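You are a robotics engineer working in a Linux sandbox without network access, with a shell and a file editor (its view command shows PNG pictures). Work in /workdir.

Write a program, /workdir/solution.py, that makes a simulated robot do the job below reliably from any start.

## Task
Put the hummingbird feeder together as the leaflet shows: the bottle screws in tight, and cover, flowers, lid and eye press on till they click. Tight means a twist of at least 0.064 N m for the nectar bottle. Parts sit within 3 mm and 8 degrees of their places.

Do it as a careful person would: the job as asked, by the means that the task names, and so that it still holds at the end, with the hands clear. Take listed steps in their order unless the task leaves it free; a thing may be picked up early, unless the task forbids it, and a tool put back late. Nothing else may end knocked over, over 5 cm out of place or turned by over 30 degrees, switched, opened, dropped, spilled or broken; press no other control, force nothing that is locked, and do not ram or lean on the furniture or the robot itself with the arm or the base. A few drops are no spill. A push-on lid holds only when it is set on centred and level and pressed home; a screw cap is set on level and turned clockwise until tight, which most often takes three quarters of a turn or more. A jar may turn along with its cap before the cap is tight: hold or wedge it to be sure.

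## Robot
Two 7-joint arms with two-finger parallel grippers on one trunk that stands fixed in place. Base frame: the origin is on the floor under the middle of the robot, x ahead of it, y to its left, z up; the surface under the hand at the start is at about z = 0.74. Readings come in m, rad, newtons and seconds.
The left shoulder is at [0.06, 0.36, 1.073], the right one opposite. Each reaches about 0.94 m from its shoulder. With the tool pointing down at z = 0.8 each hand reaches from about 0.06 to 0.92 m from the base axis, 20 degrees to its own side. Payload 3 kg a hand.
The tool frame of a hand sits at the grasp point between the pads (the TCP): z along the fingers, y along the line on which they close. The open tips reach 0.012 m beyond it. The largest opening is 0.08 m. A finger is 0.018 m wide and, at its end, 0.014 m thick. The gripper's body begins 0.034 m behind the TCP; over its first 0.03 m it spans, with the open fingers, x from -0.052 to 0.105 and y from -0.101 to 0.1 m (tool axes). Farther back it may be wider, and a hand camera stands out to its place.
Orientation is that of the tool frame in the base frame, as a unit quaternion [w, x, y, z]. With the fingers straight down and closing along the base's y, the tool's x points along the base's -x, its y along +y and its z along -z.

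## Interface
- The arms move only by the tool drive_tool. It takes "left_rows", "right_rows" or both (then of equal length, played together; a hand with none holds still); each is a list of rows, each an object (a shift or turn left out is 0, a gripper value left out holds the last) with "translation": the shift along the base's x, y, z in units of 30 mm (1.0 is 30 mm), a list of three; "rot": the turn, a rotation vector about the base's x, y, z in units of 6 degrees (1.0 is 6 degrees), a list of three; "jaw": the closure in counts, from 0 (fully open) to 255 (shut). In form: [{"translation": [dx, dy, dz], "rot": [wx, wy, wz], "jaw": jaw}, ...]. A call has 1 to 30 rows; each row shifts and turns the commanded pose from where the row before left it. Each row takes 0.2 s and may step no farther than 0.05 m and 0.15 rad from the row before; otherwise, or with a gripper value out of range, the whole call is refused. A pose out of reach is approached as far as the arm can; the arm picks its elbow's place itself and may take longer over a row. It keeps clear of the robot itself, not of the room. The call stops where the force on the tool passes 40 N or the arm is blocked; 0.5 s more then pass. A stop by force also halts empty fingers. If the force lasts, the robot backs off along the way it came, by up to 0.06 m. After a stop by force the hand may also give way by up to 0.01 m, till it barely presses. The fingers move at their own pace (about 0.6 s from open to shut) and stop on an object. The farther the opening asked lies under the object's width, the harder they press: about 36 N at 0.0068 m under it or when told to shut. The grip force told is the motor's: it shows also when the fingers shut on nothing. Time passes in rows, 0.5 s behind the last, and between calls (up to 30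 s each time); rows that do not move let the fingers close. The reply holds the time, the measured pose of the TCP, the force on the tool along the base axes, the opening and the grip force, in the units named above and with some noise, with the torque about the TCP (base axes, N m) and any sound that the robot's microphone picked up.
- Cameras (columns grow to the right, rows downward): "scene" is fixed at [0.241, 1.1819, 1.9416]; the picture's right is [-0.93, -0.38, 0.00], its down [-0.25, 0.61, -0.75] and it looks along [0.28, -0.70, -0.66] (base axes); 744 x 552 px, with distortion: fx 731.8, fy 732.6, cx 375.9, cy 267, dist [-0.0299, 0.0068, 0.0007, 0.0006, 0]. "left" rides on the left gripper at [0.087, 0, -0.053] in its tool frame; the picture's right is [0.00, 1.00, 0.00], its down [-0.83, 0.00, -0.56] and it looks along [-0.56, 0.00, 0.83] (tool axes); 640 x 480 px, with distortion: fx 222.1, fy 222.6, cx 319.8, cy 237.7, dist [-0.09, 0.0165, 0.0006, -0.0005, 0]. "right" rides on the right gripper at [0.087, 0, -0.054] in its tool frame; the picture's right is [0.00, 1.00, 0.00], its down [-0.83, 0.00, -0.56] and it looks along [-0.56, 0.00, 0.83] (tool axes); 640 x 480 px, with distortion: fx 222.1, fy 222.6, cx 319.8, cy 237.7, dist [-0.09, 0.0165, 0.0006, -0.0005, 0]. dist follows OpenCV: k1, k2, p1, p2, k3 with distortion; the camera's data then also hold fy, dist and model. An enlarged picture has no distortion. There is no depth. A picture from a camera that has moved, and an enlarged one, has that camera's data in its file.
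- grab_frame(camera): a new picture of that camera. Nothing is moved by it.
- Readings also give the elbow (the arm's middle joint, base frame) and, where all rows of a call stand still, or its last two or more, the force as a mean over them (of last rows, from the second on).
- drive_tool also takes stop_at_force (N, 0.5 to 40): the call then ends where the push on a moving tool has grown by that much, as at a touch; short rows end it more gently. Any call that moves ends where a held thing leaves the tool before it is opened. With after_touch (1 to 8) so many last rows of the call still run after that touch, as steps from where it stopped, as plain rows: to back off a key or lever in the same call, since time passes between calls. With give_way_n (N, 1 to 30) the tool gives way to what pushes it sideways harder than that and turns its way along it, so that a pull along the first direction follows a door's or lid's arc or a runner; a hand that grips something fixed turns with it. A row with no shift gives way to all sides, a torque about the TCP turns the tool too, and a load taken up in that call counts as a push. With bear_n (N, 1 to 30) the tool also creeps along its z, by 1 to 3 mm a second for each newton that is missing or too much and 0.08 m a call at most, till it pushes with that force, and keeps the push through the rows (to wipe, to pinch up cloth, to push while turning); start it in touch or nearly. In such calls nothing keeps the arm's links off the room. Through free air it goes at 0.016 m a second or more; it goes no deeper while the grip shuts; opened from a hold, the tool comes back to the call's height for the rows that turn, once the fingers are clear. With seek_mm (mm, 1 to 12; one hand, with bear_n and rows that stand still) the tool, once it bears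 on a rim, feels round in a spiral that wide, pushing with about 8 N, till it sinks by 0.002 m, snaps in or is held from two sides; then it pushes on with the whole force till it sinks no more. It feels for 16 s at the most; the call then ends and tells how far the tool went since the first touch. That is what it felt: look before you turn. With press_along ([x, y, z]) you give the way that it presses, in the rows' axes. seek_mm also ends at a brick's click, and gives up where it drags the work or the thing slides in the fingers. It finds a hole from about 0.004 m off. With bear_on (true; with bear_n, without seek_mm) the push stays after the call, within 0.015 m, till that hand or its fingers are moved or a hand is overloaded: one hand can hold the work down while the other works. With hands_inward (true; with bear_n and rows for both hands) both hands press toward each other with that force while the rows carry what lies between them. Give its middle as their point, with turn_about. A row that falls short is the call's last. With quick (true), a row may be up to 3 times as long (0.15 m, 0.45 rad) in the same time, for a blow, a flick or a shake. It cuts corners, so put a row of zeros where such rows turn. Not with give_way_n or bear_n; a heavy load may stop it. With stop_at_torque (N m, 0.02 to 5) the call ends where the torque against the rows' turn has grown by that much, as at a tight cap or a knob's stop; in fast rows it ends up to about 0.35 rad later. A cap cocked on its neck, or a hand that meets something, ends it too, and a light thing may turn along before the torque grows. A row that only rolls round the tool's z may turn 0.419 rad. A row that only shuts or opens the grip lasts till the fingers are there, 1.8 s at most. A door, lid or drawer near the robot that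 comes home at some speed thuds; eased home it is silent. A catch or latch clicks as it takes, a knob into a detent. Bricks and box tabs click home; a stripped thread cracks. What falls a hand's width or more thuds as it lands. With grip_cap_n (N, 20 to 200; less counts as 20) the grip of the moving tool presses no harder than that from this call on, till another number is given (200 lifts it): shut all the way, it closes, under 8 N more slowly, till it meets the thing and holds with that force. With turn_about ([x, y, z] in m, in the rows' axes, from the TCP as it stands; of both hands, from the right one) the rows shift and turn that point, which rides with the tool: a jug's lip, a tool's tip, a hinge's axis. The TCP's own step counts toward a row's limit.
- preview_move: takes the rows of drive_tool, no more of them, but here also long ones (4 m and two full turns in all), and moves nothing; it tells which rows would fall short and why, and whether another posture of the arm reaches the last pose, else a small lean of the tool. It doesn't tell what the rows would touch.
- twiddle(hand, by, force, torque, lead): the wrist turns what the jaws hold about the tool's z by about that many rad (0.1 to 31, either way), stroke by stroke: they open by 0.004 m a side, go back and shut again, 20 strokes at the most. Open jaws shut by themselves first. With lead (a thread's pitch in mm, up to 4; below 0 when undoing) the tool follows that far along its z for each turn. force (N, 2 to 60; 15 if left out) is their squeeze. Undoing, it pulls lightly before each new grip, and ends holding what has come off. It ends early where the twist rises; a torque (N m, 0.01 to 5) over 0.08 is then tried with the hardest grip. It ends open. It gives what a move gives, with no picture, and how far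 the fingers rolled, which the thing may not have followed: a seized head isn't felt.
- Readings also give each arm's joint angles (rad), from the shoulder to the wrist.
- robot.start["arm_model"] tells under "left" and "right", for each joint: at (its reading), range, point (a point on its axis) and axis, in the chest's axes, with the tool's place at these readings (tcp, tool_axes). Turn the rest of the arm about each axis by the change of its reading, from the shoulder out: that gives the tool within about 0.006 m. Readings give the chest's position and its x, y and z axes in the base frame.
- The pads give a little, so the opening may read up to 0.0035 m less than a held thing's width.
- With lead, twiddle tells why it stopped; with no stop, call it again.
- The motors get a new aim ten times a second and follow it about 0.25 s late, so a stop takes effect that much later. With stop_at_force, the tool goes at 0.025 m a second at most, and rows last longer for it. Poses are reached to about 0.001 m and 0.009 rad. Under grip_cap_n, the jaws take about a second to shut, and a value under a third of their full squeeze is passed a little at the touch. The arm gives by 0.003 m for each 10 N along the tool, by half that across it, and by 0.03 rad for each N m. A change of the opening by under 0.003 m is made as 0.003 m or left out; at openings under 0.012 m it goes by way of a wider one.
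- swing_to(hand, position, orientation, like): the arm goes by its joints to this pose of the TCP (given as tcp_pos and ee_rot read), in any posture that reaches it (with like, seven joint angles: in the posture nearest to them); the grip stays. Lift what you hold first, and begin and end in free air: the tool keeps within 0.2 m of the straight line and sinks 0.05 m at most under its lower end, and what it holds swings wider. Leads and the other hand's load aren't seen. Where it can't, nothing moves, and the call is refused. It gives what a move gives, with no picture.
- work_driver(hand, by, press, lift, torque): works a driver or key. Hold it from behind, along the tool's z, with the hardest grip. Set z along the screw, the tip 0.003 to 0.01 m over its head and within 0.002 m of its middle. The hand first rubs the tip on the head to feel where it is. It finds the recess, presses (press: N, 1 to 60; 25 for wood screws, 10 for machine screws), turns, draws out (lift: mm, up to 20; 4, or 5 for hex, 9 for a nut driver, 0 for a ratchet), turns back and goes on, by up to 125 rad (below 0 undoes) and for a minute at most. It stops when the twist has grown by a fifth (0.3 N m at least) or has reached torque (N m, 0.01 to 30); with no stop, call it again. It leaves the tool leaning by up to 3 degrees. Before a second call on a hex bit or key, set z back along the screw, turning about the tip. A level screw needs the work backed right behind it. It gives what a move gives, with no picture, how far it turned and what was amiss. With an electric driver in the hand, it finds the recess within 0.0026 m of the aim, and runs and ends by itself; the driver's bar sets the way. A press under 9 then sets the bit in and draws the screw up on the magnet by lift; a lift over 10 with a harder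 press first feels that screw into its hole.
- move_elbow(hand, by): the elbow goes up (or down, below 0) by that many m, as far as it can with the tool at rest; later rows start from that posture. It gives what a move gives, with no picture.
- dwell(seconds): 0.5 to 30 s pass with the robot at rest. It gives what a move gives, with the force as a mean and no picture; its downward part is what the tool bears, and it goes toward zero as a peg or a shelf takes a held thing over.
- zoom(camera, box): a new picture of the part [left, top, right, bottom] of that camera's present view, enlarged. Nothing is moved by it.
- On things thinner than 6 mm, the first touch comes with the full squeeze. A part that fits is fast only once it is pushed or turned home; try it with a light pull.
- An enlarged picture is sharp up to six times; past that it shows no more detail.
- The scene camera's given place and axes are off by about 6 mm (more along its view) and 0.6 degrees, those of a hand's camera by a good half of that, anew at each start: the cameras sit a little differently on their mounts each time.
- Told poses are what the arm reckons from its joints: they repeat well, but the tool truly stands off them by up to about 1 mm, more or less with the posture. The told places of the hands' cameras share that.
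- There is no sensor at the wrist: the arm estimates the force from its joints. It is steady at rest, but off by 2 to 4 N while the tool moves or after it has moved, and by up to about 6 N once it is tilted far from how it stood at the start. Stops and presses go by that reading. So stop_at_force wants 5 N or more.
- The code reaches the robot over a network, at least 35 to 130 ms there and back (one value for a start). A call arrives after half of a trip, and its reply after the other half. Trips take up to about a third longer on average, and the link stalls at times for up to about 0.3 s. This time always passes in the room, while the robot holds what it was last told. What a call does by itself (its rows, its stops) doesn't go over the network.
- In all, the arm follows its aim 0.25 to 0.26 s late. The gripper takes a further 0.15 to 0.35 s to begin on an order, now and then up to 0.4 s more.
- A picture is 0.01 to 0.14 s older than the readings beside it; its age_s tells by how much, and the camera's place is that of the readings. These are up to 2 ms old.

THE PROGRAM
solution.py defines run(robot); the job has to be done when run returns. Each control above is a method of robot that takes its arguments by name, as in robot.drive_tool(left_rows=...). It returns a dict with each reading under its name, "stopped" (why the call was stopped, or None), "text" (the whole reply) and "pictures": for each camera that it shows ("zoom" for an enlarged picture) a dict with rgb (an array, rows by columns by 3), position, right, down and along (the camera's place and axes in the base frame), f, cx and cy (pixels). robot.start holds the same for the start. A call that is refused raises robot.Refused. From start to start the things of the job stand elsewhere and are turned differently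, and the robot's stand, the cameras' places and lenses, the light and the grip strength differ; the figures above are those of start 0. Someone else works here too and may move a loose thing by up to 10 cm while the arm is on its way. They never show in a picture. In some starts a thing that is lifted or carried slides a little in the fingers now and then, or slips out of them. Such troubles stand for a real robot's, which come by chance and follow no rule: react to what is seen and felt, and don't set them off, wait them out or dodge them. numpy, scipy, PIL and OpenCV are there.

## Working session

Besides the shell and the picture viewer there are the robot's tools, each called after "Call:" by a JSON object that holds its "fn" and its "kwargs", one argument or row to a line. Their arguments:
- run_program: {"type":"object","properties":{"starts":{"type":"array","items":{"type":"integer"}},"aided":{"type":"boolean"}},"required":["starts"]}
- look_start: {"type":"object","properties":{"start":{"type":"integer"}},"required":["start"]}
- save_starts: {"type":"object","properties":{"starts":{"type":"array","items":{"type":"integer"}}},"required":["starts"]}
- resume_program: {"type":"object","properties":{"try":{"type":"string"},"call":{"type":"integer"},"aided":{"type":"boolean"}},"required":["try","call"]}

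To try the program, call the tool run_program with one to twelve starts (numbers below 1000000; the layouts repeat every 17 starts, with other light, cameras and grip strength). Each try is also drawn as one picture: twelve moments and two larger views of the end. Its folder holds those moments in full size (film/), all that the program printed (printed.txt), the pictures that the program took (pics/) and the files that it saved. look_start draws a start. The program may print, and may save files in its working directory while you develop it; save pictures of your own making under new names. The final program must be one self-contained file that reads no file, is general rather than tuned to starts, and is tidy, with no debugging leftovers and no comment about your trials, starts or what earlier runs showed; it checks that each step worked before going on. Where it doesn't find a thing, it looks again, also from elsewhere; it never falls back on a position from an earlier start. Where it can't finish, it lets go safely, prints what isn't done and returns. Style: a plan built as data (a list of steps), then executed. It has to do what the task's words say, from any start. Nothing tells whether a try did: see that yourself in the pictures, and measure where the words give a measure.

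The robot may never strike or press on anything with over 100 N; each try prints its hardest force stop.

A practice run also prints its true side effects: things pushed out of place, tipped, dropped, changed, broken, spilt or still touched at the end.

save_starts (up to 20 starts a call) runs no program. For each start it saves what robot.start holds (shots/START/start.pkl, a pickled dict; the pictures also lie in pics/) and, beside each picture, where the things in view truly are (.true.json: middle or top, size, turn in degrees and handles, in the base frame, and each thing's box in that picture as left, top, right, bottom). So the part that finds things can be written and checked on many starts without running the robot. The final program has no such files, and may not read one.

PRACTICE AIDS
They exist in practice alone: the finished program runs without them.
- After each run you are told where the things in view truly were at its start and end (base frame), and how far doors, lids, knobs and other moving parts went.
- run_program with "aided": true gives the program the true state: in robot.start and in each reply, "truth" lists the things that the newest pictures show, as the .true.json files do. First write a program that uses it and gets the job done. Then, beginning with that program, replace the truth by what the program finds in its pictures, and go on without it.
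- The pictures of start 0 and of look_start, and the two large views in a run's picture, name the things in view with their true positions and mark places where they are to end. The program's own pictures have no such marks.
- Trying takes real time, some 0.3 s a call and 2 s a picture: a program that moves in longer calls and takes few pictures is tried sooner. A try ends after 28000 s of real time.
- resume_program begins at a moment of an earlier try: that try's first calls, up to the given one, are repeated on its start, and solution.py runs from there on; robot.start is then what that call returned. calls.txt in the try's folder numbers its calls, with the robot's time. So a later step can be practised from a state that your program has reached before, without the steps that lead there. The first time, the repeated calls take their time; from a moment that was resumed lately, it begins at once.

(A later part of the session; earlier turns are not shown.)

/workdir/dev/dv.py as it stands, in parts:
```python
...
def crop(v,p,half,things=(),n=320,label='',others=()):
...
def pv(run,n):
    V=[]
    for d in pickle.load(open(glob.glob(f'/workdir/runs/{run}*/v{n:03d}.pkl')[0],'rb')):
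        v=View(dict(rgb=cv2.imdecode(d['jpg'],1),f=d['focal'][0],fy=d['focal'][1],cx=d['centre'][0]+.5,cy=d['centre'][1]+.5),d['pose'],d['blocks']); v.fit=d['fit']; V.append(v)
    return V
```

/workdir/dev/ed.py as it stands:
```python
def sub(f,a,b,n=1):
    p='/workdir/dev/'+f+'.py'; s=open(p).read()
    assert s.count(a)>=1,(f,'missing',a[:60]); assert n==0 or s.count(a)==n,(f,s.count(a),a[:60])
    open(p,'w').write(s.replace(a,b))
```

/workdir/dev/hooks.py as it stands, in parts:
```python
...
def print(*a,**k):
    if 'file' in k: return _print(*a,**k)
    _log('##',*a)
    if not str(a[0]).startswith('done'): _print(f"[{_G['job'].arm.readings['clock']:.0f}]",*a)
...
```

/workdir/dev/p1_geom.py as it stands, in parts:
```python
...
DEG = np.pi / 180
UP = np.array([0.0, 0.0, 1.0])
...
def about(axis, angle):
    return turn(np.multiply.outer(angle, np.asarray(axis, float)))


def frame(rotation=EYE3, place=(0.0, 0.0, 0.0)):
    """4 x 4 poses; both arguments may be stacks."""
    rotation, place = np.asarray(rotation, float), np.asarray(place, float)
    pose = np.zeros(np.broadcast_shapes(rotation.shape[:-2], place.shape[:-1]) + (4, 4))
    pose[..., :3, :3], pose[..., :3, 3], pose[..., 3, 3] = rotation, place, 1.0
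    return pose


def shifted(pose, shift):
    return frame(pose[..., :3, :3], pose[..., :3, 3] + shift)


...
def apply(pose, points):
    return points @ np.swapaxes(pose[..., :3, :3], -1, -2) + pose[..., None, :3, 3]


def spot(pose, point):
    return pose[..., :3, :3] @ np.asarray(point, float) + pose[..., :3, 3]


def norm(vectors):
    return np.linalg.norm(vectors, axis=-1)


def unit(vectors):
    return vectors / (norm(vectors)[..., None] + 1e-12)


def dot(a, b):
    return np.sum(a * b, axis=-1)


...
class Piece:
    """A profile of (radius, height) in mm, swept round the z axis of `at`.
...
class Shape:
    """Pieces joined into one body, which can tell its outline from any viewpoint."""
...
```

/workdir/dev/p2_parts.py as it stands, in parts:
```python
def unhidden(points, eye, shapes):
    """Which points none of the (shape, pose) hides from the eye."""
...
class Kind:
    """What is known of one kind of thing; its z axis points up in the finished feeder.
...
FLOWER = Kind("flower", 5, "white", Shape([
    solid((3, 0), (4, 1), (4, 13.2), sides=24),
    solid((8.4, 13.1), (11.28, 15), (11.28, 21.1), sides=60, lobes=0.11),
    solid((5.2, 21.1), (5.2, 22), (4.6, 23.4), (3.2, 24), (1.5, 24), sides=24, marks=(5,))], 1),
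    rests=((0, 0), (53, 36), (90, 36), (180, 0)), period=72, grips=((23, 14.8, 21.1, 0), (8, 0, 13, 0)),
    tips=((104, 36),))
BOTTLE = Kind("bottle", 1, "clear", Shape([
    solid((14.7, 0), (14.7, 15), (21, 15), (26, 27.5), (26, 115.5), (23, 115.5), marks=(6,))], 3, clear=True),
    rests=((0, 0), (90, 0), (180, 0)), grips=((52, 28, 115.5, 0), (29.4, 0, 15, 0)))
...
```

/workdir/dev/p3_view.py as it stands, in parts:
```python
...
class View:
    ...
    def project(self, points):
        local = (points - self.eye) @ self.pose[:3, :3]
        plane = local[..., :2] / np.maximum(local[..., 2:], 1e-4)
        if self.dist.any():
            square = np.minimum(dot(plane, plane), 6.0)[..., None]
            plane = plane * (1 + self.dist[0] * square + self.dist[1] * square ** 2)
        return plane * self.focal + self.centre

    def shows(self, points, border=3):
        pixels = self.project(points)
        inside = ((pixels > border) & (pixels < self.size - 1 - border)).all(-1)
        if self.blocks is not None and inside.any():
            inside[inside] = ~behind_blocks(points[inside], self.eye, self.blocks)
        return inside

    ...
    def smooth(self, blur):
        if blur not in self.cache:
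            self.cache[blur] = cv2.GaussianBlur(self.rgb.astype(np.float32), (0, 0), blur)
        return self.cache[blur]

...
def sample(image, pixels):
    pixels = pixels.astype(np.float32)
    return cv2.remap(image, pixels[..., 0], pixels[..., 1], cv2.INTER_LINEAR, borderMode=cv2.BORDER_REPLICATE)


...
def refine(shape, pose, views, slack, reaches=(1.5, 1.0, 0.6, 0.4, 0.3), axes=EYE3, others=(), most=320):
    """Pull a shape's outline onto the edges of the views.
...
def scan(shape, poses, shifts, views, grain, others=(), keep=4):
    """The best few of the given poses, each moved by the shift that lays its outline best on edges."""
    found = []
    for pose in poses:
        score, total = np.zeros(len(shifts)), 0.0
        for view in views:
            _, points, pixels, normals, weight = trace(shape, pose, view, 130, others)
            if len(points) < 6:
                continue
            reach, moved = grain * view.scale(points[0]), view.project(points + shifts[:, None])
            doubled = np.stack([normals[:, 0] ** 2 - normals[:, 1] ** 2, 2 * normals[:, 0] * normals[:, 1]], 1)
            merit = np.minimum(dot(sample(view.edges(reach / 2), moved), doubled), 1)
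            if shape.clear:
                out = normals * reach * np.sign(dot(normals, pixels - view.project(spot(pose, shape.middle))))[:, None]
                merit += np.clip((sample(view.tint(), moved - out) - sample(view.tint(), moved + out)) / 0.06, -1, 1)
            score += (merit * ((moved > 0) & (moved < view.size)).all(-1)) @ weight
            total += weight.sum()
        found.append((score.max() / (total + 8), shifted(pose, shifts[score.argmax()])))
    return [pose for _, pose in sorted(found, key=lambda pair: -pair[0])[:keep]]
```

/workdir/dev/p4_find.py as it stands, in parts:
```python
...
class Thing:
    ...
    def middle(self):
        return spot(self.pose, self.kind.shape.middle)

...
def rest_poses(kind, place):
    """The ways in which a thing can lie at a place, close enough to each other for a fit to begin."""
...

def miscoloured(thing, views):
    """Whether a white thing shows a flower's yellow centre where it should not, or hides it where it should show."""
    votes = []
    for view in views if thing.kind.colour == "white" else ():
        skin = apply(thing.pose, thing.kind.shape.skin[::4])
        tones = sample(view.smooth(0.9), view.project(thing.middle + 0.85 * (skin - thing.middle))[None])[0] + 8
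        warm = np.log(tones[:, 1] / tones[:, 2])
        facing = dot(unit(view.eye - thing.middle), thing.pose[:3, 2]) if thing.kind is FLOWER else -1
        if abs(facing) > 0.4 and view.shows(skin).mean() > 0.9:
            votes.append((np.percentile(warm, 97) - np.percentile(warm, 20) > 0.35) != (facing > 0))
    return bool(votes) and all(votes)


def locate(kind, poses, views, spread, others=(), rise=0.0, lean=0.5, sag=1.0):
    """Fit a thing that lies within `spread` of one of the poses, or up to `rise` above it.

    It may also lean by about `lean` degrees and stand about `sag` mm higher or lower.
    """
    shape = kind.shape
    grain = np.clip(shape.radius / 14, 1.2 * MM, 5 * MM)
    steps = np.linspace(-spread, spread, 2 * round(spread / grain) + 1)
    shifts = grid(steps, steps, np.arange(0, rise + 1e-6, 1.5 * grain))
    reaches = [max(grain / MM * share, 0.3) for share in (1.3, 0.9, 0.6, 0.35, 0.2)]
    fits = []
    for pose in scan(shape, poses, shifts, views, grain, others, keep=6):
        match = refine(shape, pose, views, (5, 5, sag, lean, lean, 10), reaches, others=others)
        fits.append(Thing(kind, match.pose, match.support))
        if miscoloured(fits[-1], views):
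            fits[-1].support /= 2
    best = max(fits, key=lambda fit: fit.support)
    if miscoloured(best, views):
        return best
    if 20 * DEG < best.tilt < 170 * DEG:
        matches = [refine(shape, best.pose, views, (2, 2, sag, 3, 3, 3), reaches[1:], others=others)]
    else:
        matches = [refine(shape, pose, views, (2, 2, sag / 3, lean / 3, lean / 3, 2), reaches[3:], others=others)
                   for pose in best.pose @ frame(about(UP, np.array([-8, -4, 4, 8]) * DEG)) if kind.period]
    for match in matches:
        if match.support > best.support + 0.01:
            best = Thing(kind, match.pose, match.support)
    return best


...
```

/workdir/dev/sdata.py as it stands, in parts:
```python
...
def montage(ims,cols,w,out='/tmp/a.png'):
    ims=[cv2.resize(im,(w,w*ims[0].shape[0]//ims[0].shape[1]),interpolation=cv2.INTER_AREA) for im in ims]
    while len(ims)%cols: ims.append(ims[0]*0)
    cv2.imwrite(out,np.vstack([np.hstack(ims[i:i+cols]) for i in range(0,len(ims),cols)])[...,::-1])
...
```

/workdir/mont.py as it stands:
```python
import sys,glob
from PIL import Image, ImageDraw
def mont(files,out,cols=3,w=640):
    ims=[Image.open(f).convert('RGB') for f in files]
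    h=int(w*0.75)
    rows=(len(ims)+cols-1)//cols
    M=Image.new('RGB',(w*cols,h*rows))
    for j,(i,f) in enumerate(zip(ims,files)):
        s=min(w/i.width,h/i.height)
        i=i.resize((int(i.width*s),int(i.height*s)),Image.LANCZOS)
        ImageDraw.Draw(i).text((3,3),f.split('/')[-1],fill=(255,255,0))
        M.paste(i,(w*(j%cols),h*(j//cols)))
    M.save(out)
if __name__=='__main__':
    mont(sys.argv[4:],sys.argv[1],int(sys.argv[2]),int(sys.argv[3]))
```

Call:
{"fn": "run_program", "kwargs": {
  "starts": [48,37,38,40],
  "aided": true
}}

```text
start 48: the program ran to its end; ended at 137 s after 96 calls; force stops 0; side effects: none; picture: runs/023_start48/film.png
truly, at the start (base frame, m): feeder basin middle [0.687, -0.024, 0.754], turned 8.0 degrees; float valve middle [0.771, 0.19, 0.751], turned 117.0 degrees; feeder cover middle [0.788, 0.311, 0.757], turned 114.0 degrees; feeder flower middle [0.565, -0.408, 0.752], turned -100.0 degrees; feeder flower middle [0.707, -0.393, 0.752], turned 14.0 degrees; feeder flower middle [0.593, 0.112, 0.752], turned -8.0 degrees; feeder flower middle [0.587, -0.205, 0.752], turned 32.0 degrees; feeder flower middle [0.55, -0.128, 0.752], turned -119.0 degrees; nectar bottle middle [0.86, -0.034, 0.766], turned -1.0 degrees; bottle lid middle [0.653, 0.288, 0.751], turned 57.0 degrees; hanging eye middle [0.773, -0.35, 0.747], turned 150.0 degrees; parts board middle [0.67, -0.255, 0.751], turned -90.0 degrees; parts board middle [0.82, -0.225, 0.751], turned -90.0 degrees
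truly, at the end (base frame, m): feeder basin middle [0.687, -0.024, 0.754], turned 8.0 degrees; float valve middle [0.726, 0.09, 0.751], turned 113.0 degrees; feeder cover middle [0.788, 0.311, 0.757], turned 114.0 degrees; feeder flower middle [0.565, -0.408, 0.752], turned -100.0 degrees; feeder flower middle [0.707, -0.393, 0.752], turned 14.0 degrees; feeder flower middle [0.593, 0.112, 0.752], turned -8.0 degrees; feeder flower middle [0.587, -0.205, 0.752], turned 32.0 degrees; feeder flower middle [0.55, -0.128, 0.752], turned -119.0 degrees; nectar bottle middle [0.86, -0.034, 0.766], turned -1.0 degrees; bottle lid middle [0.653, 0.288, 0.751], turned 57.0 degrees; hanging eye middle [0.773, -0.35, 0.747], turned 150.0 degrees; parts board middle [0.67, -0.255, 0.751], turned -90.0 degrees
[76] setback: the left arm was stopped on its way
[128] setback: the float valve does not sit in its place
[128] NOT done: set the float valve into the basin's ring
[128] NOT done: press the cover onto the basin
[128] NOT done: press flower 1 into the cover
[128] NOT done: press flower 2 into the cover
[128] NOT done: press flower 3 into the cover
[128] NOT done: press flower 4 into the cover
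[128] NOT done: press flower 5 into the cover
[128] NOT done: screw the bottle in tight
[128] NOT done: press the lid onto the bottle
[128] NOT done: press the eye into the lid
real 178 cpu 32 sim 137.1

start 37: the program ran to its end; ended at 732 s after 545 calls; force stops 0; side effects: none; picture: runs/023_start37/film.png
truly, at the start (base frame, m): feeder basin middle [0.772, 0.007, 0.754], turned -66.0 degrees; float valve middle [0.646, 0.228, 0.751], turned -15.0 degrees; feeder cover middle [0.799, 0.26, 0.757], turned 134.0 degrees; feeder flower middle [0.592, -0.3, 0.752], turned -144.0 degrees; feeder flower middle [0.56, -0.1, 0.752], turned 129.0 degrees; feeder flower middle [0.757, -0.416, 0.752], turned 38.0 degrees; feeder flower middle [0.559, -0.018, 0.752], turned 155.0 degrees; feeder flower middle [0.635, -0.163, 0.752], turned 179.0 degrees; nectar bottle middle [0.909, -0.24, 0.766], turned 65.0 degrees; bottle lid middle [0.579, 0.106, 0.751], turned -142.0 degrees; hanging eye middle [0.596, -0.226, 0.747], turned 98.0 degrees; parts board middle [0.693, -0.279, 0.751], turned -93.0 degrees; parts board middle [0.82, -0.225, 0.751], turned -90.0 degrees
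truly, at the end (base frame, m): feeder basin middle [0.697, 0.004, 0.754], turned -63.0 degrees; float valve middle [0.696, 0.004, 0.755], turned -30.0 degrees; feeder cover middle [0.697, 0.004, 0.777], turned 82.0 degrees; feeder flower middle [0.739, 0.012, 0.775], turned 28.0 degrees; feeder flower middle [0.658, 0.023, 0.775], turned 172.0 degrees; feeder flower middle [0.717, -0.033, 0.775], turned 78.0 degrees; feeder flower middle [0.667, -0.027, 0.775], turned 172.0 degrees; feeder flower middle [0.703, 0.047, 0.775], turned 172.0 degrees; nectar bottle middle [0.697, 0.004, 0.839], turned -159.0 degrees; bottle lid middle [0.578, 0.105, 0.752], turned -143.0 degrees; hanging eye middle [0.596, -0.226, 0.747], turned 98.0 degrees; parts board middle [0.693, -0.279, 0.751], turned -93.0 degrees
[152] setback: the flower is not where it was
[493] setback: the flower does not sit in its place
[653] setback: the feeder is not where it was
[724] setback: the feeder is not where it was
[724] NOT done: press the lid onto the bottle
[724] NOT done: press the eye into the lid
real 874 cpu 123 sim 731.9

start 38: the program ran to its end; ended at 644 s after 485 calls; force stops 0; side effects: none; picture: runs/023_start38/film.png
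truly, at the start (base frame, m): feeder basin middle [0.699, 0.156, 0.754], turned -94.0 degrees; float valve middle [0.614, 0.415, 0.751], turned 0.0 degrees; feeder cover middle [0.768, 0.411, 0.757], turned 99.0 degrees; feeder flower middle [0.637, 0.025, 0.752], turned 7.0 degrees; feeder flower middle [0.584, -0.212, 0.752], turned -128.0 degrees; feeder flower middle [0.824, 0.042, 0.752], turned -161.0 degrees; feeder flower middle [0.57, -0.097, 0.752], turned 90.0 degrees; feeder flower middle [0.825, -0.235, 0.752], turned -44.0 degrees; nectar bottle middle [0.876, 0.14, 0.766], turned 97.0 degrees; bottle lid middle [0.558, 0.285, 0.751], turned 91.0 degrees; hanging eye middle [0.542, -0.033, 0.747], turned 28.0 degrees; parts board middle [0.67, -0.105, 0.751], turned -90.0 degrees; parts board middle [0.82, -0.075, 0.751], turned -90.0 degrees
truly, at the end (base frame, m): feeder basin middle [0.709, 0.154, 0.754], turned 178.0 degrees; float valve middle [0.71, 0.155, 0.755], turned -109.0 degrees; feeder cover middle [0.709, 0.154, 0.777], turned -38.0 degrees; feeder flower middle [0.666, 0.156, 0.775], turned -93.0 degrees; feeder flower middle [0.695, 0.114, 0.775], turned -164.0 degrees; feeder flower middle [0.698, 0.196, 0.775], turned -92.0 degrees; feeder flower middle [0.745, 0.178, 0.775], turned 53.0 degrees; feeder flower middle [0.743, 0.128, 0.775], turned -165.0 degrees; nectar bottle middle [0.709, 0.154, 0.836], turned -23.0 degrees; bottle lid middle [0.559, 0.285, 0.752], turned 91.0 degrees; hanging eye middle [0.542, -0.033, 0.747], turned 28.0 degrees
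[420] setback: the bottle does not sit in its place
[563] setback: the feeder is not where it was
[638] setback: the feeder is not where it was
[638] NOT done: press the lid onto the bottle
[638] NOT done: press the eye into the lid
real 801 cpu 92 sim 643.5

start 40: the program ran to its end; ended at 724 s after 526 calls; force stops 0; side effects: none; picture: runs/023_start40/film.png
truly, at the start (base frame, m): feeder basin middle [0.825, 0.103, 0.754], turned 94.0 degrees; float valve middle [0.549, 0.096, 0.751], turned -175.0 degrees; feeder cover middle [0.844, 0.309, 0.757], turned -178.0 degrees; feeder flower middle [0.631, 0.035, 0.752], turned -147.0 degrees; feeder flower middle [0.68, -0.005, 0.752], turned -5.0 degrees; feeder flower middle [0.578, -0.13, 0.752], turned 106.0 degrees; feeder flower middle [0.591, 0.098, 0.752], turned 170.0 degrees; feeder flower middle [0.646, -0.291, 0.752], turned -21.0 degrees; nectar bottle middle [0.817, -0.27, 0.766], turned -5.0 degrees; bottle lid middle [0.716, 0.359, 0.751], turned 120.0 degrees; hanging eye middle [0.6, -0.025, 0.747], turned 131.0 degrees; parts board middle [0.67, -0.155, 0.751], turned -90.0 degrees; parts board middle [0.82, -0.125, 0.751], turned -90.0 degrees
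truly, at the end (base frame, m): feeder basin middle [0.593, 0.243, 0.754], turned -55.0 degrees; float valve middle [0.593, 0.243, 0.755], turned 178.0 degrees; feeder cover middle [0.593, 0.243, 0.777], turned 16.0 degrees; feeder flower middle [0.594, 0.286, 0.775], turned -109.0 degrees; feeder flower middle [0.634, 0.255, 0.775], turned 34.0 degrees; feeder flower middle [0.617, 0.208, 0.775], turned 106.0 degrees; feeder flower middle [0.552, 0.258, 0.775], turned 106.0 degrees; feeder flower middle [0.566, 0.209, 0.775], turned 34.0 degrees; nectar bottle middle [0.593, 0.243, 0.836], turned -82.0 degrees; bottle lid middle [0.715, 0.36, 0.752], turned 120.0 degrees; hanging eye middle [0.6, -0.025, 0.747], turned 131.0 degrees
[439] setback: the bottle does not sit in its place
[648] setback: the feeder is not where it was
[718] setback: the feeder is not where it was
[718] NOT done: press the lid onto the bottle
[718] NOT done: press the eye into the lid
real 880 cpu 124 sim 723.5
```

```bash
cd /workdir/runs; cat > /workdir/lg <<'E'
#!/bin/bash
# lg run t0 t1
awk -v a=$2 -v b=$3 '{t=substr($0,2,6)+0; if (t>=a && t<=b) print}' /workdir/runs/$1*/log.txt | cut -c1-${4:-190}
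E
chmod +x /workdir/lg; /workdir/lg 023_start48 50 140; echo; /workdir/lg 023_start38 340 570
```

```text
[  57.0] take float valve at (0.771 0.190 0.752) tilt 0 left score 9.1 tilts (-0 0) w=0.0235 goal (0.688 -0.024 0.745) 0
[  62.0]    #1 locate float valve n=1 sup=0.98 d=(-0.6 0.0 0.3) at=(0.7705 0.1896 0.7522) tilt=0.2
[  70.2]    feel short=0.9 (0.6 -0.6 -0.3) F (0.0 0.3 0.9)
[  74.0]    hold (-0.1 0.0 23.6) gap 0.022
[  76.3]    ! drive_tool left the held thing left the tool; the commanded p heard None p (0.7142 0.0468 0.8233) F (-0.9 -0.6 1.3) gap 0.0
[  76.3] ## setback: the left arm was stopped on its way
[  79.7] survey
[ 111.6]   found [('leafle', '(0.969 0.007)', 0, 0.84), ('basin', '(0.688 -0.024)', 0, 0.79), ('float ', '(0.687 -0.025)', 4, 0.56), ('cover', '(0.788 0.311)', 0, 0.81), ('long b', '(0.670 -
[ 127.9]    #2 locate basin n=13 sup=0.66 d=(-0.6 -0.5 -0.1) at=(0.6873 -0.0246 0.7537) tilt=0.1
[ 127.9]    #3 locate float valve n=1 sup=0.34 d=(-2.9 -1.8 -0.1) at=(0.6844 -0.0265 0.7558) tilt=0.2
[ 127.9] ## setback: the float valve does not sit in its place
[ 127.9] ## NOT done: set the float valve into the basin's ring
[ 127.9] ## NOT done: press the cover onto the basin
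[ 127.9] ## NOT done: press flower 1 into the cover
[ 127.9] ## NOT done: press flower 2 into the cover
[ 127.9] ## NOT done: press flower 3 into the cover
[ 127.9] ## NOT done: press flower 4 into the cover
[ 127.9] ## NOT done: press flower 5 into the cover
[ 127.9] ## NOT done: screw the bottle in tight
[ 127.9] ## NOT done: press the lid onto the bottle
[ 127.9] ## NOT done: press the eye into the lid

[ 340.4]    hold (-2.4 0.0 5.3) gap 0.0285
[ 345.4]    feel short=0.6 (-0.2 0.6 -0.1) F (0.6 0.2 -0.2)
[ 349.8]    #44 locate bottle n=1 sup=0.70 d=(-0.4 -0.8 0.4) at=(0.5895 0.0496 0.7656) tilt=90.2
[ 349.8]    #45 locate bottle n=68 sup=0.68 d=(40.5 40.0 25.9) at=(0.5895 0.0496 0.7656) tilt=90.3
[ 349.8] take bottle at (0.590 0.050 0.766) tilt 90 left score 8.5 tilts (36 -54) w=0.052000000000000005 goal (0.703 0.157 0.785) 0
[ 352.7]    #46 locate bottle n=1 sup=0.45 d=(-6.0 -5.5 -0.6) at=(0.5839 0.0437 0.7650) tilt=90.3
[ 352.7]    #47 locate bottle n=68 sup=0.62 d=(40.7 41.0 25.7) at=(0.5896 0.0495 0.7658) tilt=90.0
[ 358.2]    feel short=0.5 (-0.4 0.3 -0.0) F (1.3 1.1 -1.5)
[ 359.9]    hold (90.4 -0.0 72.3) gap 0.0499
[ 364.3]    #48 held sup=0.60 d=(-0.4 1.3 0.5) rot=(-0.3 0.2 0.4)
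[ 364.3]    #49 locate cover n=13 sup=0.80 d=(0.4 -0.5 0.4) at=(0.7037 0.1560 0.7769) tilt=0.1
[ 368.2]    feel short=0.2 (0.1 -0.2 -0.1) F (-1.9 -0.3 -0.2)
[ 376.2]    #50 locate cover n=13 sup=0.71 d=(-0.4 0.1 0.4) at=(0.7033 0.1562 0.7770) tilt=0.2
[ 385.1]    feel short=0.6 (0.6 -0.1 0.1) F (0.5 0.2 0.2)
[ 391.5]    bear 13 p (0.7038 0.1561 0.8824) F (-2.1 0.0 11.5) Mz -0.05
[ 394.1]    bear 13 p (0.7043 0.1561 0.8817) F (-2.1 0.0 11.7) Mz 0.08
[ 396.3]    bear 13 p (0.7044 0.1560 0.8812) F (1.0 1.1 11.0) Mz 0.06
[ 398.5]    bear 13 p (0.7042 0.1558 0.8806) F (1.7 0.5 12.5) Mz 0.05
[ 409.4]    ! drive_tool left the torque grew by the amount asked; the comm heard None p (0.7038 0.1554 0.8832) F (-0.1 0.2 1.4) gap 0.0518
[ 409.4]    bear 13 p (0.7038 0.1554 0.8832) F (-0.1 0.2 1.4) Mz 0.01
[ 411.8]    bear 16 p (0.7051 0.1553 0.8831) F (-4.3 1.2 16.1) Mz -0.09
[ 414.8]    bear 13 p (0.7051 0.1558 0.8824) F (-2.9 2.1 14.8) Mz 0.0
[ 417.1]    bear 16 p (0.7058 0.1557 0.8824) F (0.4 -0.3 13.7) Mz 0.08
[ 420.1]    #51 locate cover n=13 sup=0.76 d=(1.0 0.1 0.2) at=(0.7043 0.1562 0.7768) tilt=0.1
[ 420.1]    #52 locate bottle n=1 sup=0.63 d=(-0.2 0.1 3.1) at=(0.7043 0.1563 0.8392) tilt=0.2
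[ 420.1] ## setback: the bottle does not sit in its place
[ 424.6] survey
[ 454.9]   found [('leafle', '(0.955 0.047)', 0, 0.83), ('basin', '(0.705 0.157)', 0, 0.83), ('float ', '(0.705 0.157)', 0, 0.94), ('cover', '(0.705 0.157)', 0, 0.78), ('flower', '(0.664 0.1
[ 472.9]    #53 locate cover n=13 sup=0.71 d=(-0.7 -0.2 0.1) at=(0.7045 0.1564 0.7766) tilt=0.1
[ 482.5]    feel short=0.7 (0.3 -0.4 0.5) F (1.4 1.4 0.7)
[ 484.8]    settle left (-0.8 -0.7 0.3) 0.33
[ 488.7]    bear 13 p (0.7048 0.1557 0.8824) F (-1.6 -0.1 12.9) Mz -0.15
[ 491.6]    ! drive_tool left the torque grew by the amount asked; the comm heard None p (0.7051 0.1560 0.8819) F (-0.1 0.5 1.1) gap 0.0518
[ 491.6]    bear 13 p (0.7051 0.1560 0.8819) F (-0.1 0.5 1.1) Mz 0.14
[ 493.9]    bear 16 p (0.7061 0.1558 0.8816) F (-0.2 0.7 13.6) Mz -0.06
[ 496.1]    bear 13 p (0.7063 0.1557 0.8811) F (0.7 1.2 12.2) Mz -0.06
[ 498.3]    bear 13 p (0.7063 0.1553 0.8807) F (-0.5 0.7 13.8) Mz -0.2
[ 506.0]    settle left (0.5 0.5 0.7) 0.26
[ 509.9]    bear 13 p (0.7067 0.1557 0.8828) F (-0.9 -0.3 11.3) Mz -0.01
[ 512.0]    bear 13 p (0.7065 0.1547 0.8821) F (-4.0 0.3 14.3) Mz -0.11
[ 513.8]    ! drive_tool left the torque grew by the amount asked; the comm heard None p (0.7060 0.1544 0.8820) F (-0.2 -0.1 0.0) gap 0.0512
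[ 513.8]    bear 13 p (0.7060 0.1544 0.8820) F (-0.2 -0.1 0.0) Mz -0.07
[ 516.1]    bear 16 p (0.7079 0.1540 0.8821) F (0.4 -1.5 15.2) Mz 0.11
[ 518.3]    bear 13 p (0.7075 0.1539 0.8821) F (0.9 -1.7 14.5) Mz -0.16
[ 529.1]    ! drive_tool left the torque grew by the amount asked; the comm heard None p (0.7075 0.1525 0.8829) F (0.7 -0.6 -0.4) gap 0.0515
[ 529.1]    bear 13 p (0.7075 0.1525 0.8829) F (0.7 -0.6 -0.4) Mz -0.1
[ 531.5]    bear 16 p (0.7096 0.1518 0.8828) F (-1.1 -1.2 16.1) Mz 0.23
[ 534.4]    #54 locate cover n=13 sup=0.74 d=(4.0 -2.4 0.3) at=(0.7085 0.1539 0.7768) tilt=0.1
[ 534.4]    #55 locate bottle n=1 sup=0.74 d=(-0.1 0.1 -0.8) at=(0.7086 0.1540 0.8355) tilt=0.2
[ 534.4] ## done: screw the bottle in tight
[ 534.4] take lid at (0.558 0.286 0.752) tilt 0 left score 9.1 tilts (9 9) w=0.0536 goal (0.709 0.154 0.886) 0
[ 542.1]    #56 locate lid n=1 sup=0.91 d=(-1.2 -0.3 0.3) at=(0.5569 0.2855 0.7518) tilt=0.5
[ 546.0]    feel short=1.0 (-0.3 0.3 -0.8) F (0.7 1.1 -0.1)
[ 548.3]    settle left (-0.4 0.1 -0.8) 0.33
[ 550.0]    hold (-5.7 0.0 26.0) gap 0.0527
[ 553.0]    #57 held sup=0.89 d=(-0.8 -0.1 0.3) rot=(0.1 -0.1 -0.0)
[ 553.0]    #58 locate bottle n=1 sup=0.36 d=(5.2 -8.6 0.0) at=(0.7138 0.1454 0.8360) tilt=0.1
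[ 558.5]    ! drive_tool left the force on the tool changed by as much as w heard None p (0.5561 0.2863 0.7673) F (0.7 0.4 -0.5) gap 0.0527
[ 558.5]    feel short=1.0 (0.9 0.1 0.5) F (0.7 0.4 -0.5)
[ 562.9] ## setback: the feeder is not where it was
[ 565.8] survey
```

```bash
cd /workdir/runs; /workdir/lg 023_start37 135 153; /workdir/lg 023_start37 400 494;  /workdir/lg 023_start40 20 60 | grep take; python /workdir/mont.py /tmp/a.png 3 560 023_start38/o046.jpg 023_start38/o048.jpg 023_start38/o052.jpg 023_start38/o057.jpg 023_start38/o058.jpg 023_start38/o054.jpg
```

```text
[ 144.7] take flower at (0.757 -0.415 0.752) tilt 0 right score 8.3 tilts (0 -0) w=0.023 goal (0.738 0.015 0.763) 0
[ 148.2]    #18 locate flower n=1 sup=0.81 d=(6.4 2.7 -0.4) at=(0.7628 -0.4125 0.7516) tilt=1.1
[ 148.2]    hold None gap 0.0802
[ 148.2] take flower at (0.763 -0.413 0.752) tilt 1 right score 8.3 tilts (-1 -0) w=0.023 goal (0.738 0.015 0.763) 0
[ 152.4]    #19 locate flower n=1 sup=0.05 d=(5.8 -1.3 -0.0) at=(0.7686 -0.4138 0.7516) tilt=1.2
[ 152.4]    #20 locate flower n=58 sup=0.12 d=(0.2 10.3 2.7) at=(0.7725 -0.4023 0.7499) tilt=52.9
[ 152.4] ## setback: the flower is not where it was
[ 406.3]    feel short=2.3 (1.3 -1.2 1.5) F (0.9 -0.5 5.4)
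[ 411.5]    #46 locate flower n=1 sup=0.57 d=(-3.4 -3.8 -0.6) at=(0.5613 -0.1230 0.7526) tilt=103.9
[ 411.5]    #47 locate flower n=58 sup=0.57 d=(4.1 -11.3 11.8) at=(0.5602 -0.1221 0.7518) tilt=90.1
[ 411.5] take flower at (0.561 -0.123 0.753) tilt 104 right score 8.3 tilts (23 -28) w=0.023 goal (0.570 -0.120 0.743) 53
[ 422.2]    #48 locate flower n=1 sup=0.49 d=(-1.0 1.0 -2.0) at=(0.5603 -0.1222 0.7501) tilt=106.6
[ 422.2]    #49 locate flower n=58 sup=0.46 d=(7.1 -7.2 10.4) at=(0.5596 -0.1220 0.7504) tilt=90.0
[ 428.5]    feel short=0.3 (0.3 0.0 0.1) F (2.4 -1.1 -0.5)
[ 429.7]    hold (18.0 0.0 9.3) gap 0.0224
[ 435.5]    ! drive_tool right the force on the tool changed by as much as w heard None p (0.5584 -0.1192 0.7602) F (0.7 -0.2 -1.0) gap 0.0224
[ 435.5]    feel short=1.0 (-0.4 0.2 0.9) F (0.7 -0.2 -1.0)
[ 439.7]    #50 locate flower n=1 sup=0.57 d=(4.4 0.3 1.4) at=(0.5639 -0.1197 0.7516) tilt=52.8
[ 439.7]    #51 locate flower n=58 sup=0.57 d=(13.7 0.4 4.3) at=(0.5637 -0.1197 0.7515) tilt=52.9
[ 448.2] take flower at (0.564 -0.120 0.752) tilt 53 left score 7.2 tilts (26 -27) w=0.023 goal (0.717 -0.031 0.763) 0
[ 456.2]    #52 locate flower n=1 sup=0.54 d=(-3.0 -0.1 -1.3) at=(0.5608 -0.1193 0.7502) tilt=53.5
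[ 456.2]    #53 locate flower n=58 sup=0.54 d=(6.2 0.3 1.5) at=(0.5608 -0.1192 0.7491) tilt=50.4
[ 462.5]    feel short=0.4 (-0.2 0.3 -0.2) F (-0.3 -0.5 0.9)
[ 463.7]    hold (14.2 -0.0 24.6) gap 0.0224
[ 468.6]    #54 held sup=0.62 d=(0.3 0.2 -0.0) rot=(0.1 1.0 -0.4)
[ 468.6]    #55 locate cover n=13 sup=0.71 d=(0.2 -0.8 1.1) at=(0.6961 0.0057 0.7776) tilt=0.3
[ 473.8]    ! drive_tool left the force on the tool changed by as much as w heard None p (0.7171 -0.0331 0.8015) F (-0.7 -1.3 -0.2) gap 0.0224
[ 475.9]    feel short=0.5 (-0.2 0.1 0.5) F (1.4 -1.3 1.7)
[ 482.8]    #56 locate cover n=13 sup=0.83 d=(-0.2 -0.2 0.9) at=(0.6959 0.0054 0.7774) tilt=0.0
[ 487.8]    settle left (0.6 -0.9 -0.5) 0.24
[ 489.4]    feel short=1.0 (-0.5 -0.1 0.9) F (1.1 -1.0 1.6)
[ 491.6]    ! drive_tool left  heard snap p (0.7166 -0.0326 0.7995) F (-1.7 0.6 12.4) gap 0.0
[ 492.4]    push 6N/1@0.6 9N/1@0.4 12N/2@99.5 0N/2@0.1 clicked True
[ 493.2]    #57 locate cover n=13 sup=0.83 d=(0.1 -0.5 1.2) at=(0.6960 0.0049 0.7777) tilt=0.1
[ 493.2]    #58 locate flower n=1 sup=0.45 d=(-2.4 2.4 2.5) at=(0.7149 -0.0299 0.7786) tilt=2.8
[ 493.2] ## setback: the flower does not sit in its place
```

View /tmp/a.png

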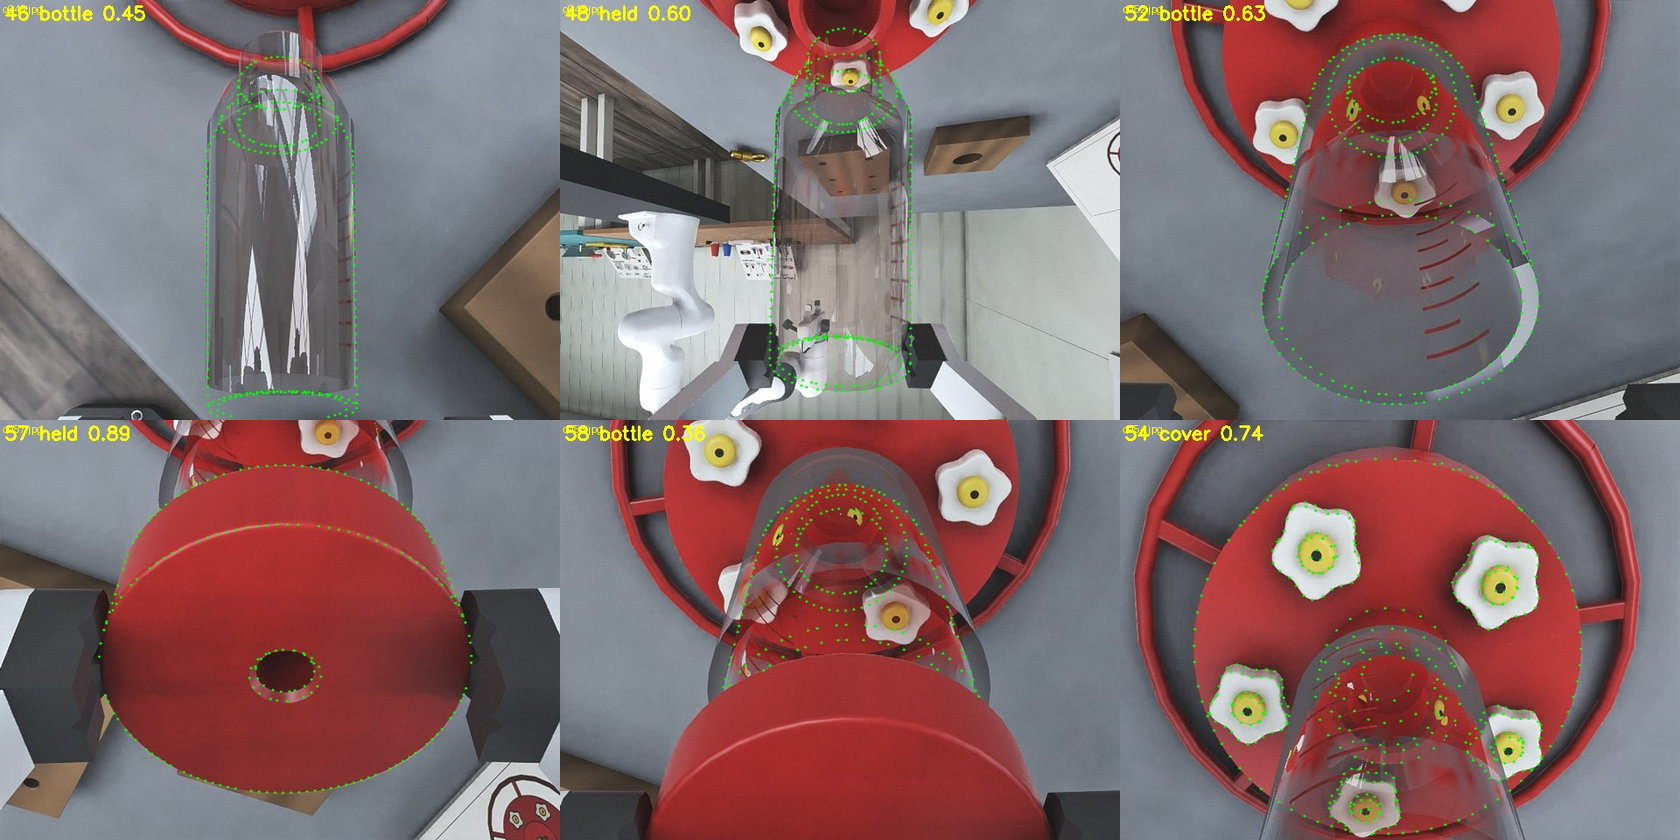

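```bash
cd /workdir/runs; /workdir/lg 023_start37 380 406; cd 023_start37; python /workdir/mont.py /tmp/a.png 4 420 o018.jpg o019.jpg o045.jpg o046.jpg o048.jpg o050.jpg o052.jpg o054.jpg o056.jpg o058.jpg
```

```text
[ 387.4] take flower at (0.815 -0.385 0.752) tilt 180 right score 7.7 tilts (-27 49) w=0.008 goal (0.573 -0.128 0.756) 104
[ 392.6]    #45 locate flower n=1 sup=0.83 d=(-0.4 -0.4 1.4) at=(0.8148 -0.3851 0.7530) tilt=179.3
[ 398.2]    feel short=0.8 (-0.7 -0.2 0.2) F (-0.4 1.2 0.7)
[ 399.4]    hold (-5.2 -0.0 5.2) gap 0.0065
```

View /tmp/a.png

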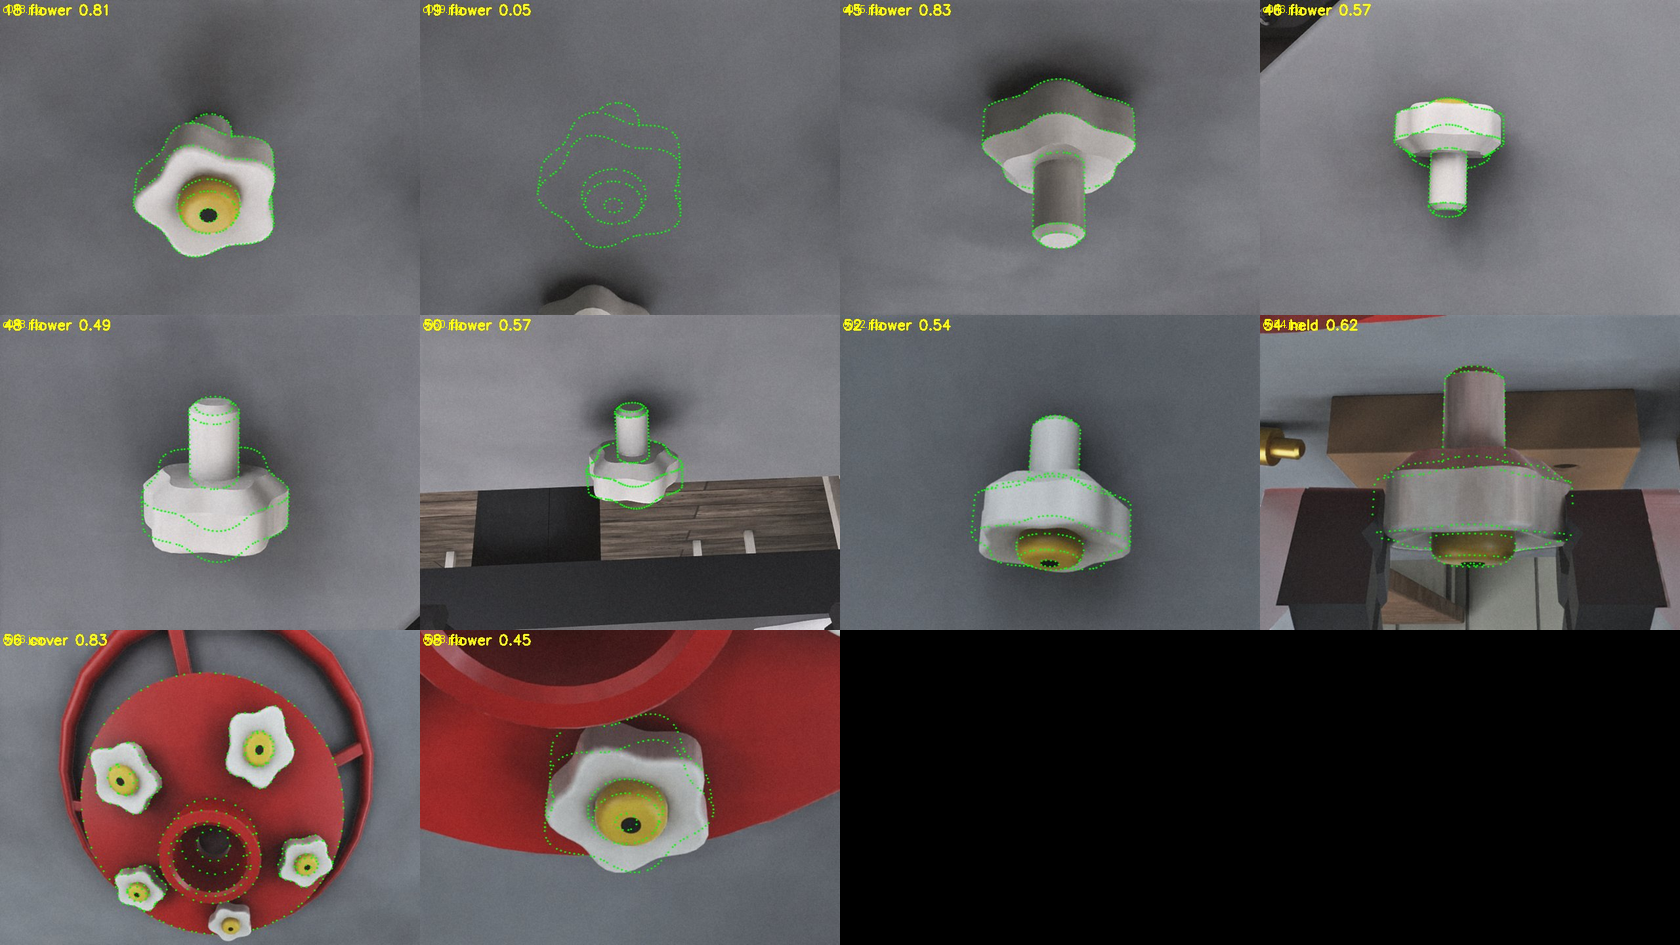

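```bash
cd /workdir/dev; python - <<'E'
from ed import sub
sub('p3_view',"""        found.append((score.max() / (total + 8), shifted(pose, shifts[score.argmax()])))
""","""        for _ in range(-(-keep // len(poses))):
            best = score.argmax()
            found.append((score[best] / (total + 8), shifted(pose, shifts[best])))
            score[norm(shifts - shifts[best]) < 1.5 * grain] = -np.inf
""")
sub('p4_find',"""    for pose in scan(shape, poses, shifts, views, grain, others, keep=6):""","""    for pose in [poses[len(poses) // 2], *scan(shape, poses, shifts, views, grain, others, keep=6)]:""")
sub('p4_find',"""    \"\"\"Fit a thing that lies within `spread` of one of the poses, or up to `rise` above it.

    It may also""","""    \"\"\"Fit a thing that lies within `spread` of one of the poses, or up to `rise` above it.

    The middle one of the poses is the likeliest. It may also""")
sub('p4_find',"""    if 20 * DEG < best.tilt < 170 * DEG:
        matches = [refine(shape, best.pose, views, (2, 2, sag, 3, 3, 3), reaches[1:], others=others)]
    else:
        matches = [refine(shape, pose, views, (2, 2, sag / 3, lean / 3, lean / 3, 2), reaches[3:], others=others)
                   for pose in best.pose @ frame(about(UP, np.array([-8, -4, 4, 8]) * DEG)) if kind.period]
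    for match in matches:
        if match.support > best.support + 0.01:
""","""    if 20 * DEG < best.tilt < 170 * DEG:
        spins, slack, reaches = np.arange(0, 72 if kind is FLOWER else 1, 12), (2, 2, sag, 3, 3, 3), reaches[1:]
    else:
        spins, slack, reaches = [-8, -4, 4, 8] * bool(kind.period), (2, 2, sag / 3, lean / 3, lean / 3, 2), reaches[3:]
    for pose in [best.pose @ frame(about(UP, spin * DEG)) for spin in spins if best.support > 0.3]:
        match = refine(shape, pose, views, slack, reaches, others=others)
        if match.support > best.support + 0.01:
""")
s=open('p4_find.py').read(); a=s.index("def miscoloured"); b=s.index("def locate")
s=s[:a]+'''def miscoloured(thing, views, others):
    """Whether a white or golden thing looks red, or a flower's yellow centre is not where it should be."""
    votes = []
    for view in views if thing.kind.colour in ("white", "gold") else ():
        skin = apply(thing.pose, thing.kind.shape.skin[::4])
        seen = view.shows(skin) & unhidden(skin, view.eye, others)
        if seen.mean() < 0.4:
            continue
        tones = np.log(sample(view.smooth(0.9), view.project(thing.middle + 0.85 * (skin[seen] - thing.middle))[None])[0] + 8)
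        red, warm = -np.diff(tones).T
        facing = dot(unit(view.eye - thing.middle), thing.pose[:3, 2]) if thing.kind is FLOWER else -1
        if np.percentile(red, 30) > 0.7:
            votes.append(True)
        elif thing.kind.colour == "white" and abs(facing) > 0.4 and seen.mean() > 0.9:
            votes.append((np.percentile(warm, 97) - np.percentile(warm, 20) > 0.35) != (facing > 0))
    return bool(votes) and all(votes)


'''+s[b:]
s=s.replace("miscoloured(fits[-1], views)","miscoloured(fits[-1], views, others)").replace("miscoloured(best, views)","miscoloured(best, views, others)")
open('p4_find.py','w').write(s)
E
cat > h4.py <<'E'
exec(open('/workdir/dev/dv.py').read())
ims=[]
for n in (46,48,50,52):
    V=pv('023_start37',n); p=spot(V[0].fit,FLOWER.shape.middle)
    f=locate(FLOWER,list(rest_poses(FLOWER,np.array([*p[:2],.74]))),V,.01); print(n,round(f.support,2),np.degrees(f.tilt).round(1),f.middle.round(4))
out=[]
B2=Kind('b',1,'clear',Shape([Piece([(12.2,0),(14.7,0),(14.7,15),(21,15),(26,27.5),(26,115.5),(23,115.5),(23,28),(18.5,17.5),(12.2,17.5),(12.2,0)])],3,clear=True))
B3=Kind('b',1,'clear',Shape([Piece([(14.7,0),(14.7,15),(21,15),(26,27.5),(26,115.5),(23,115.5),(23,28)])],3,clear=True))
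for run,n in (('023_start38',44),('023_start38',47),('023_start38',48),('023_start38',52),('023_start38',55)):
    V=pv(run,n); r=[]
    for K in (BOTTLE,B2,B3):
        f=locate(K,[V[0].fit],V,.006); r.append(f'{f.support:.2f} {((f.middle-spot(V[0].fit,K.shape.middle))*1000).round(1)}')
        if n in(47,48,52) and K is B2: ims.append(crop(V[0],f.middle,.07,[f],n=640))
    print(n,r)
montage(ims,3,600)
E
python h4.py
```

```text
46 0.72 92.0 [ 0.5604 -0.1221  0.7523]
48 0.73 91.0 [ 0.5602 -0.1219  0.7521]
50 0.78 53.0 [ 0.5607 -0.1195  0.7496]
52 0.72 52.4 [ 0.5608 -0.1193  0.7506]
44 ['0.71 [0.1 0.1 0.1]', '0.61 [-0.2 -0.3 -0.1]', '0.69 [-0.1 -0.2 -0.2]']
47 ['0.61 [ 0.  0. -0.]', '0.61 [ 0.  -0.   0.1]', '0.65 [0.  0.  0.1]']
48 ['0.62 [0. 0. 0.]', '0.60 [ 0. -0.  0.]', '0.69 [ 0.  0. -0.]']
52 ['0.60 [ 0.1 -0.  -0.1]', '0.50 [ 0.   0.  -0.1]', '0.65 [ 0.1  0.  -0.1]']
55 ['0.67 [-0. -0.  0.]', '0.55 [-0. -0. -0.]', '0.73 [ 0.   0.  -0.1]']
```

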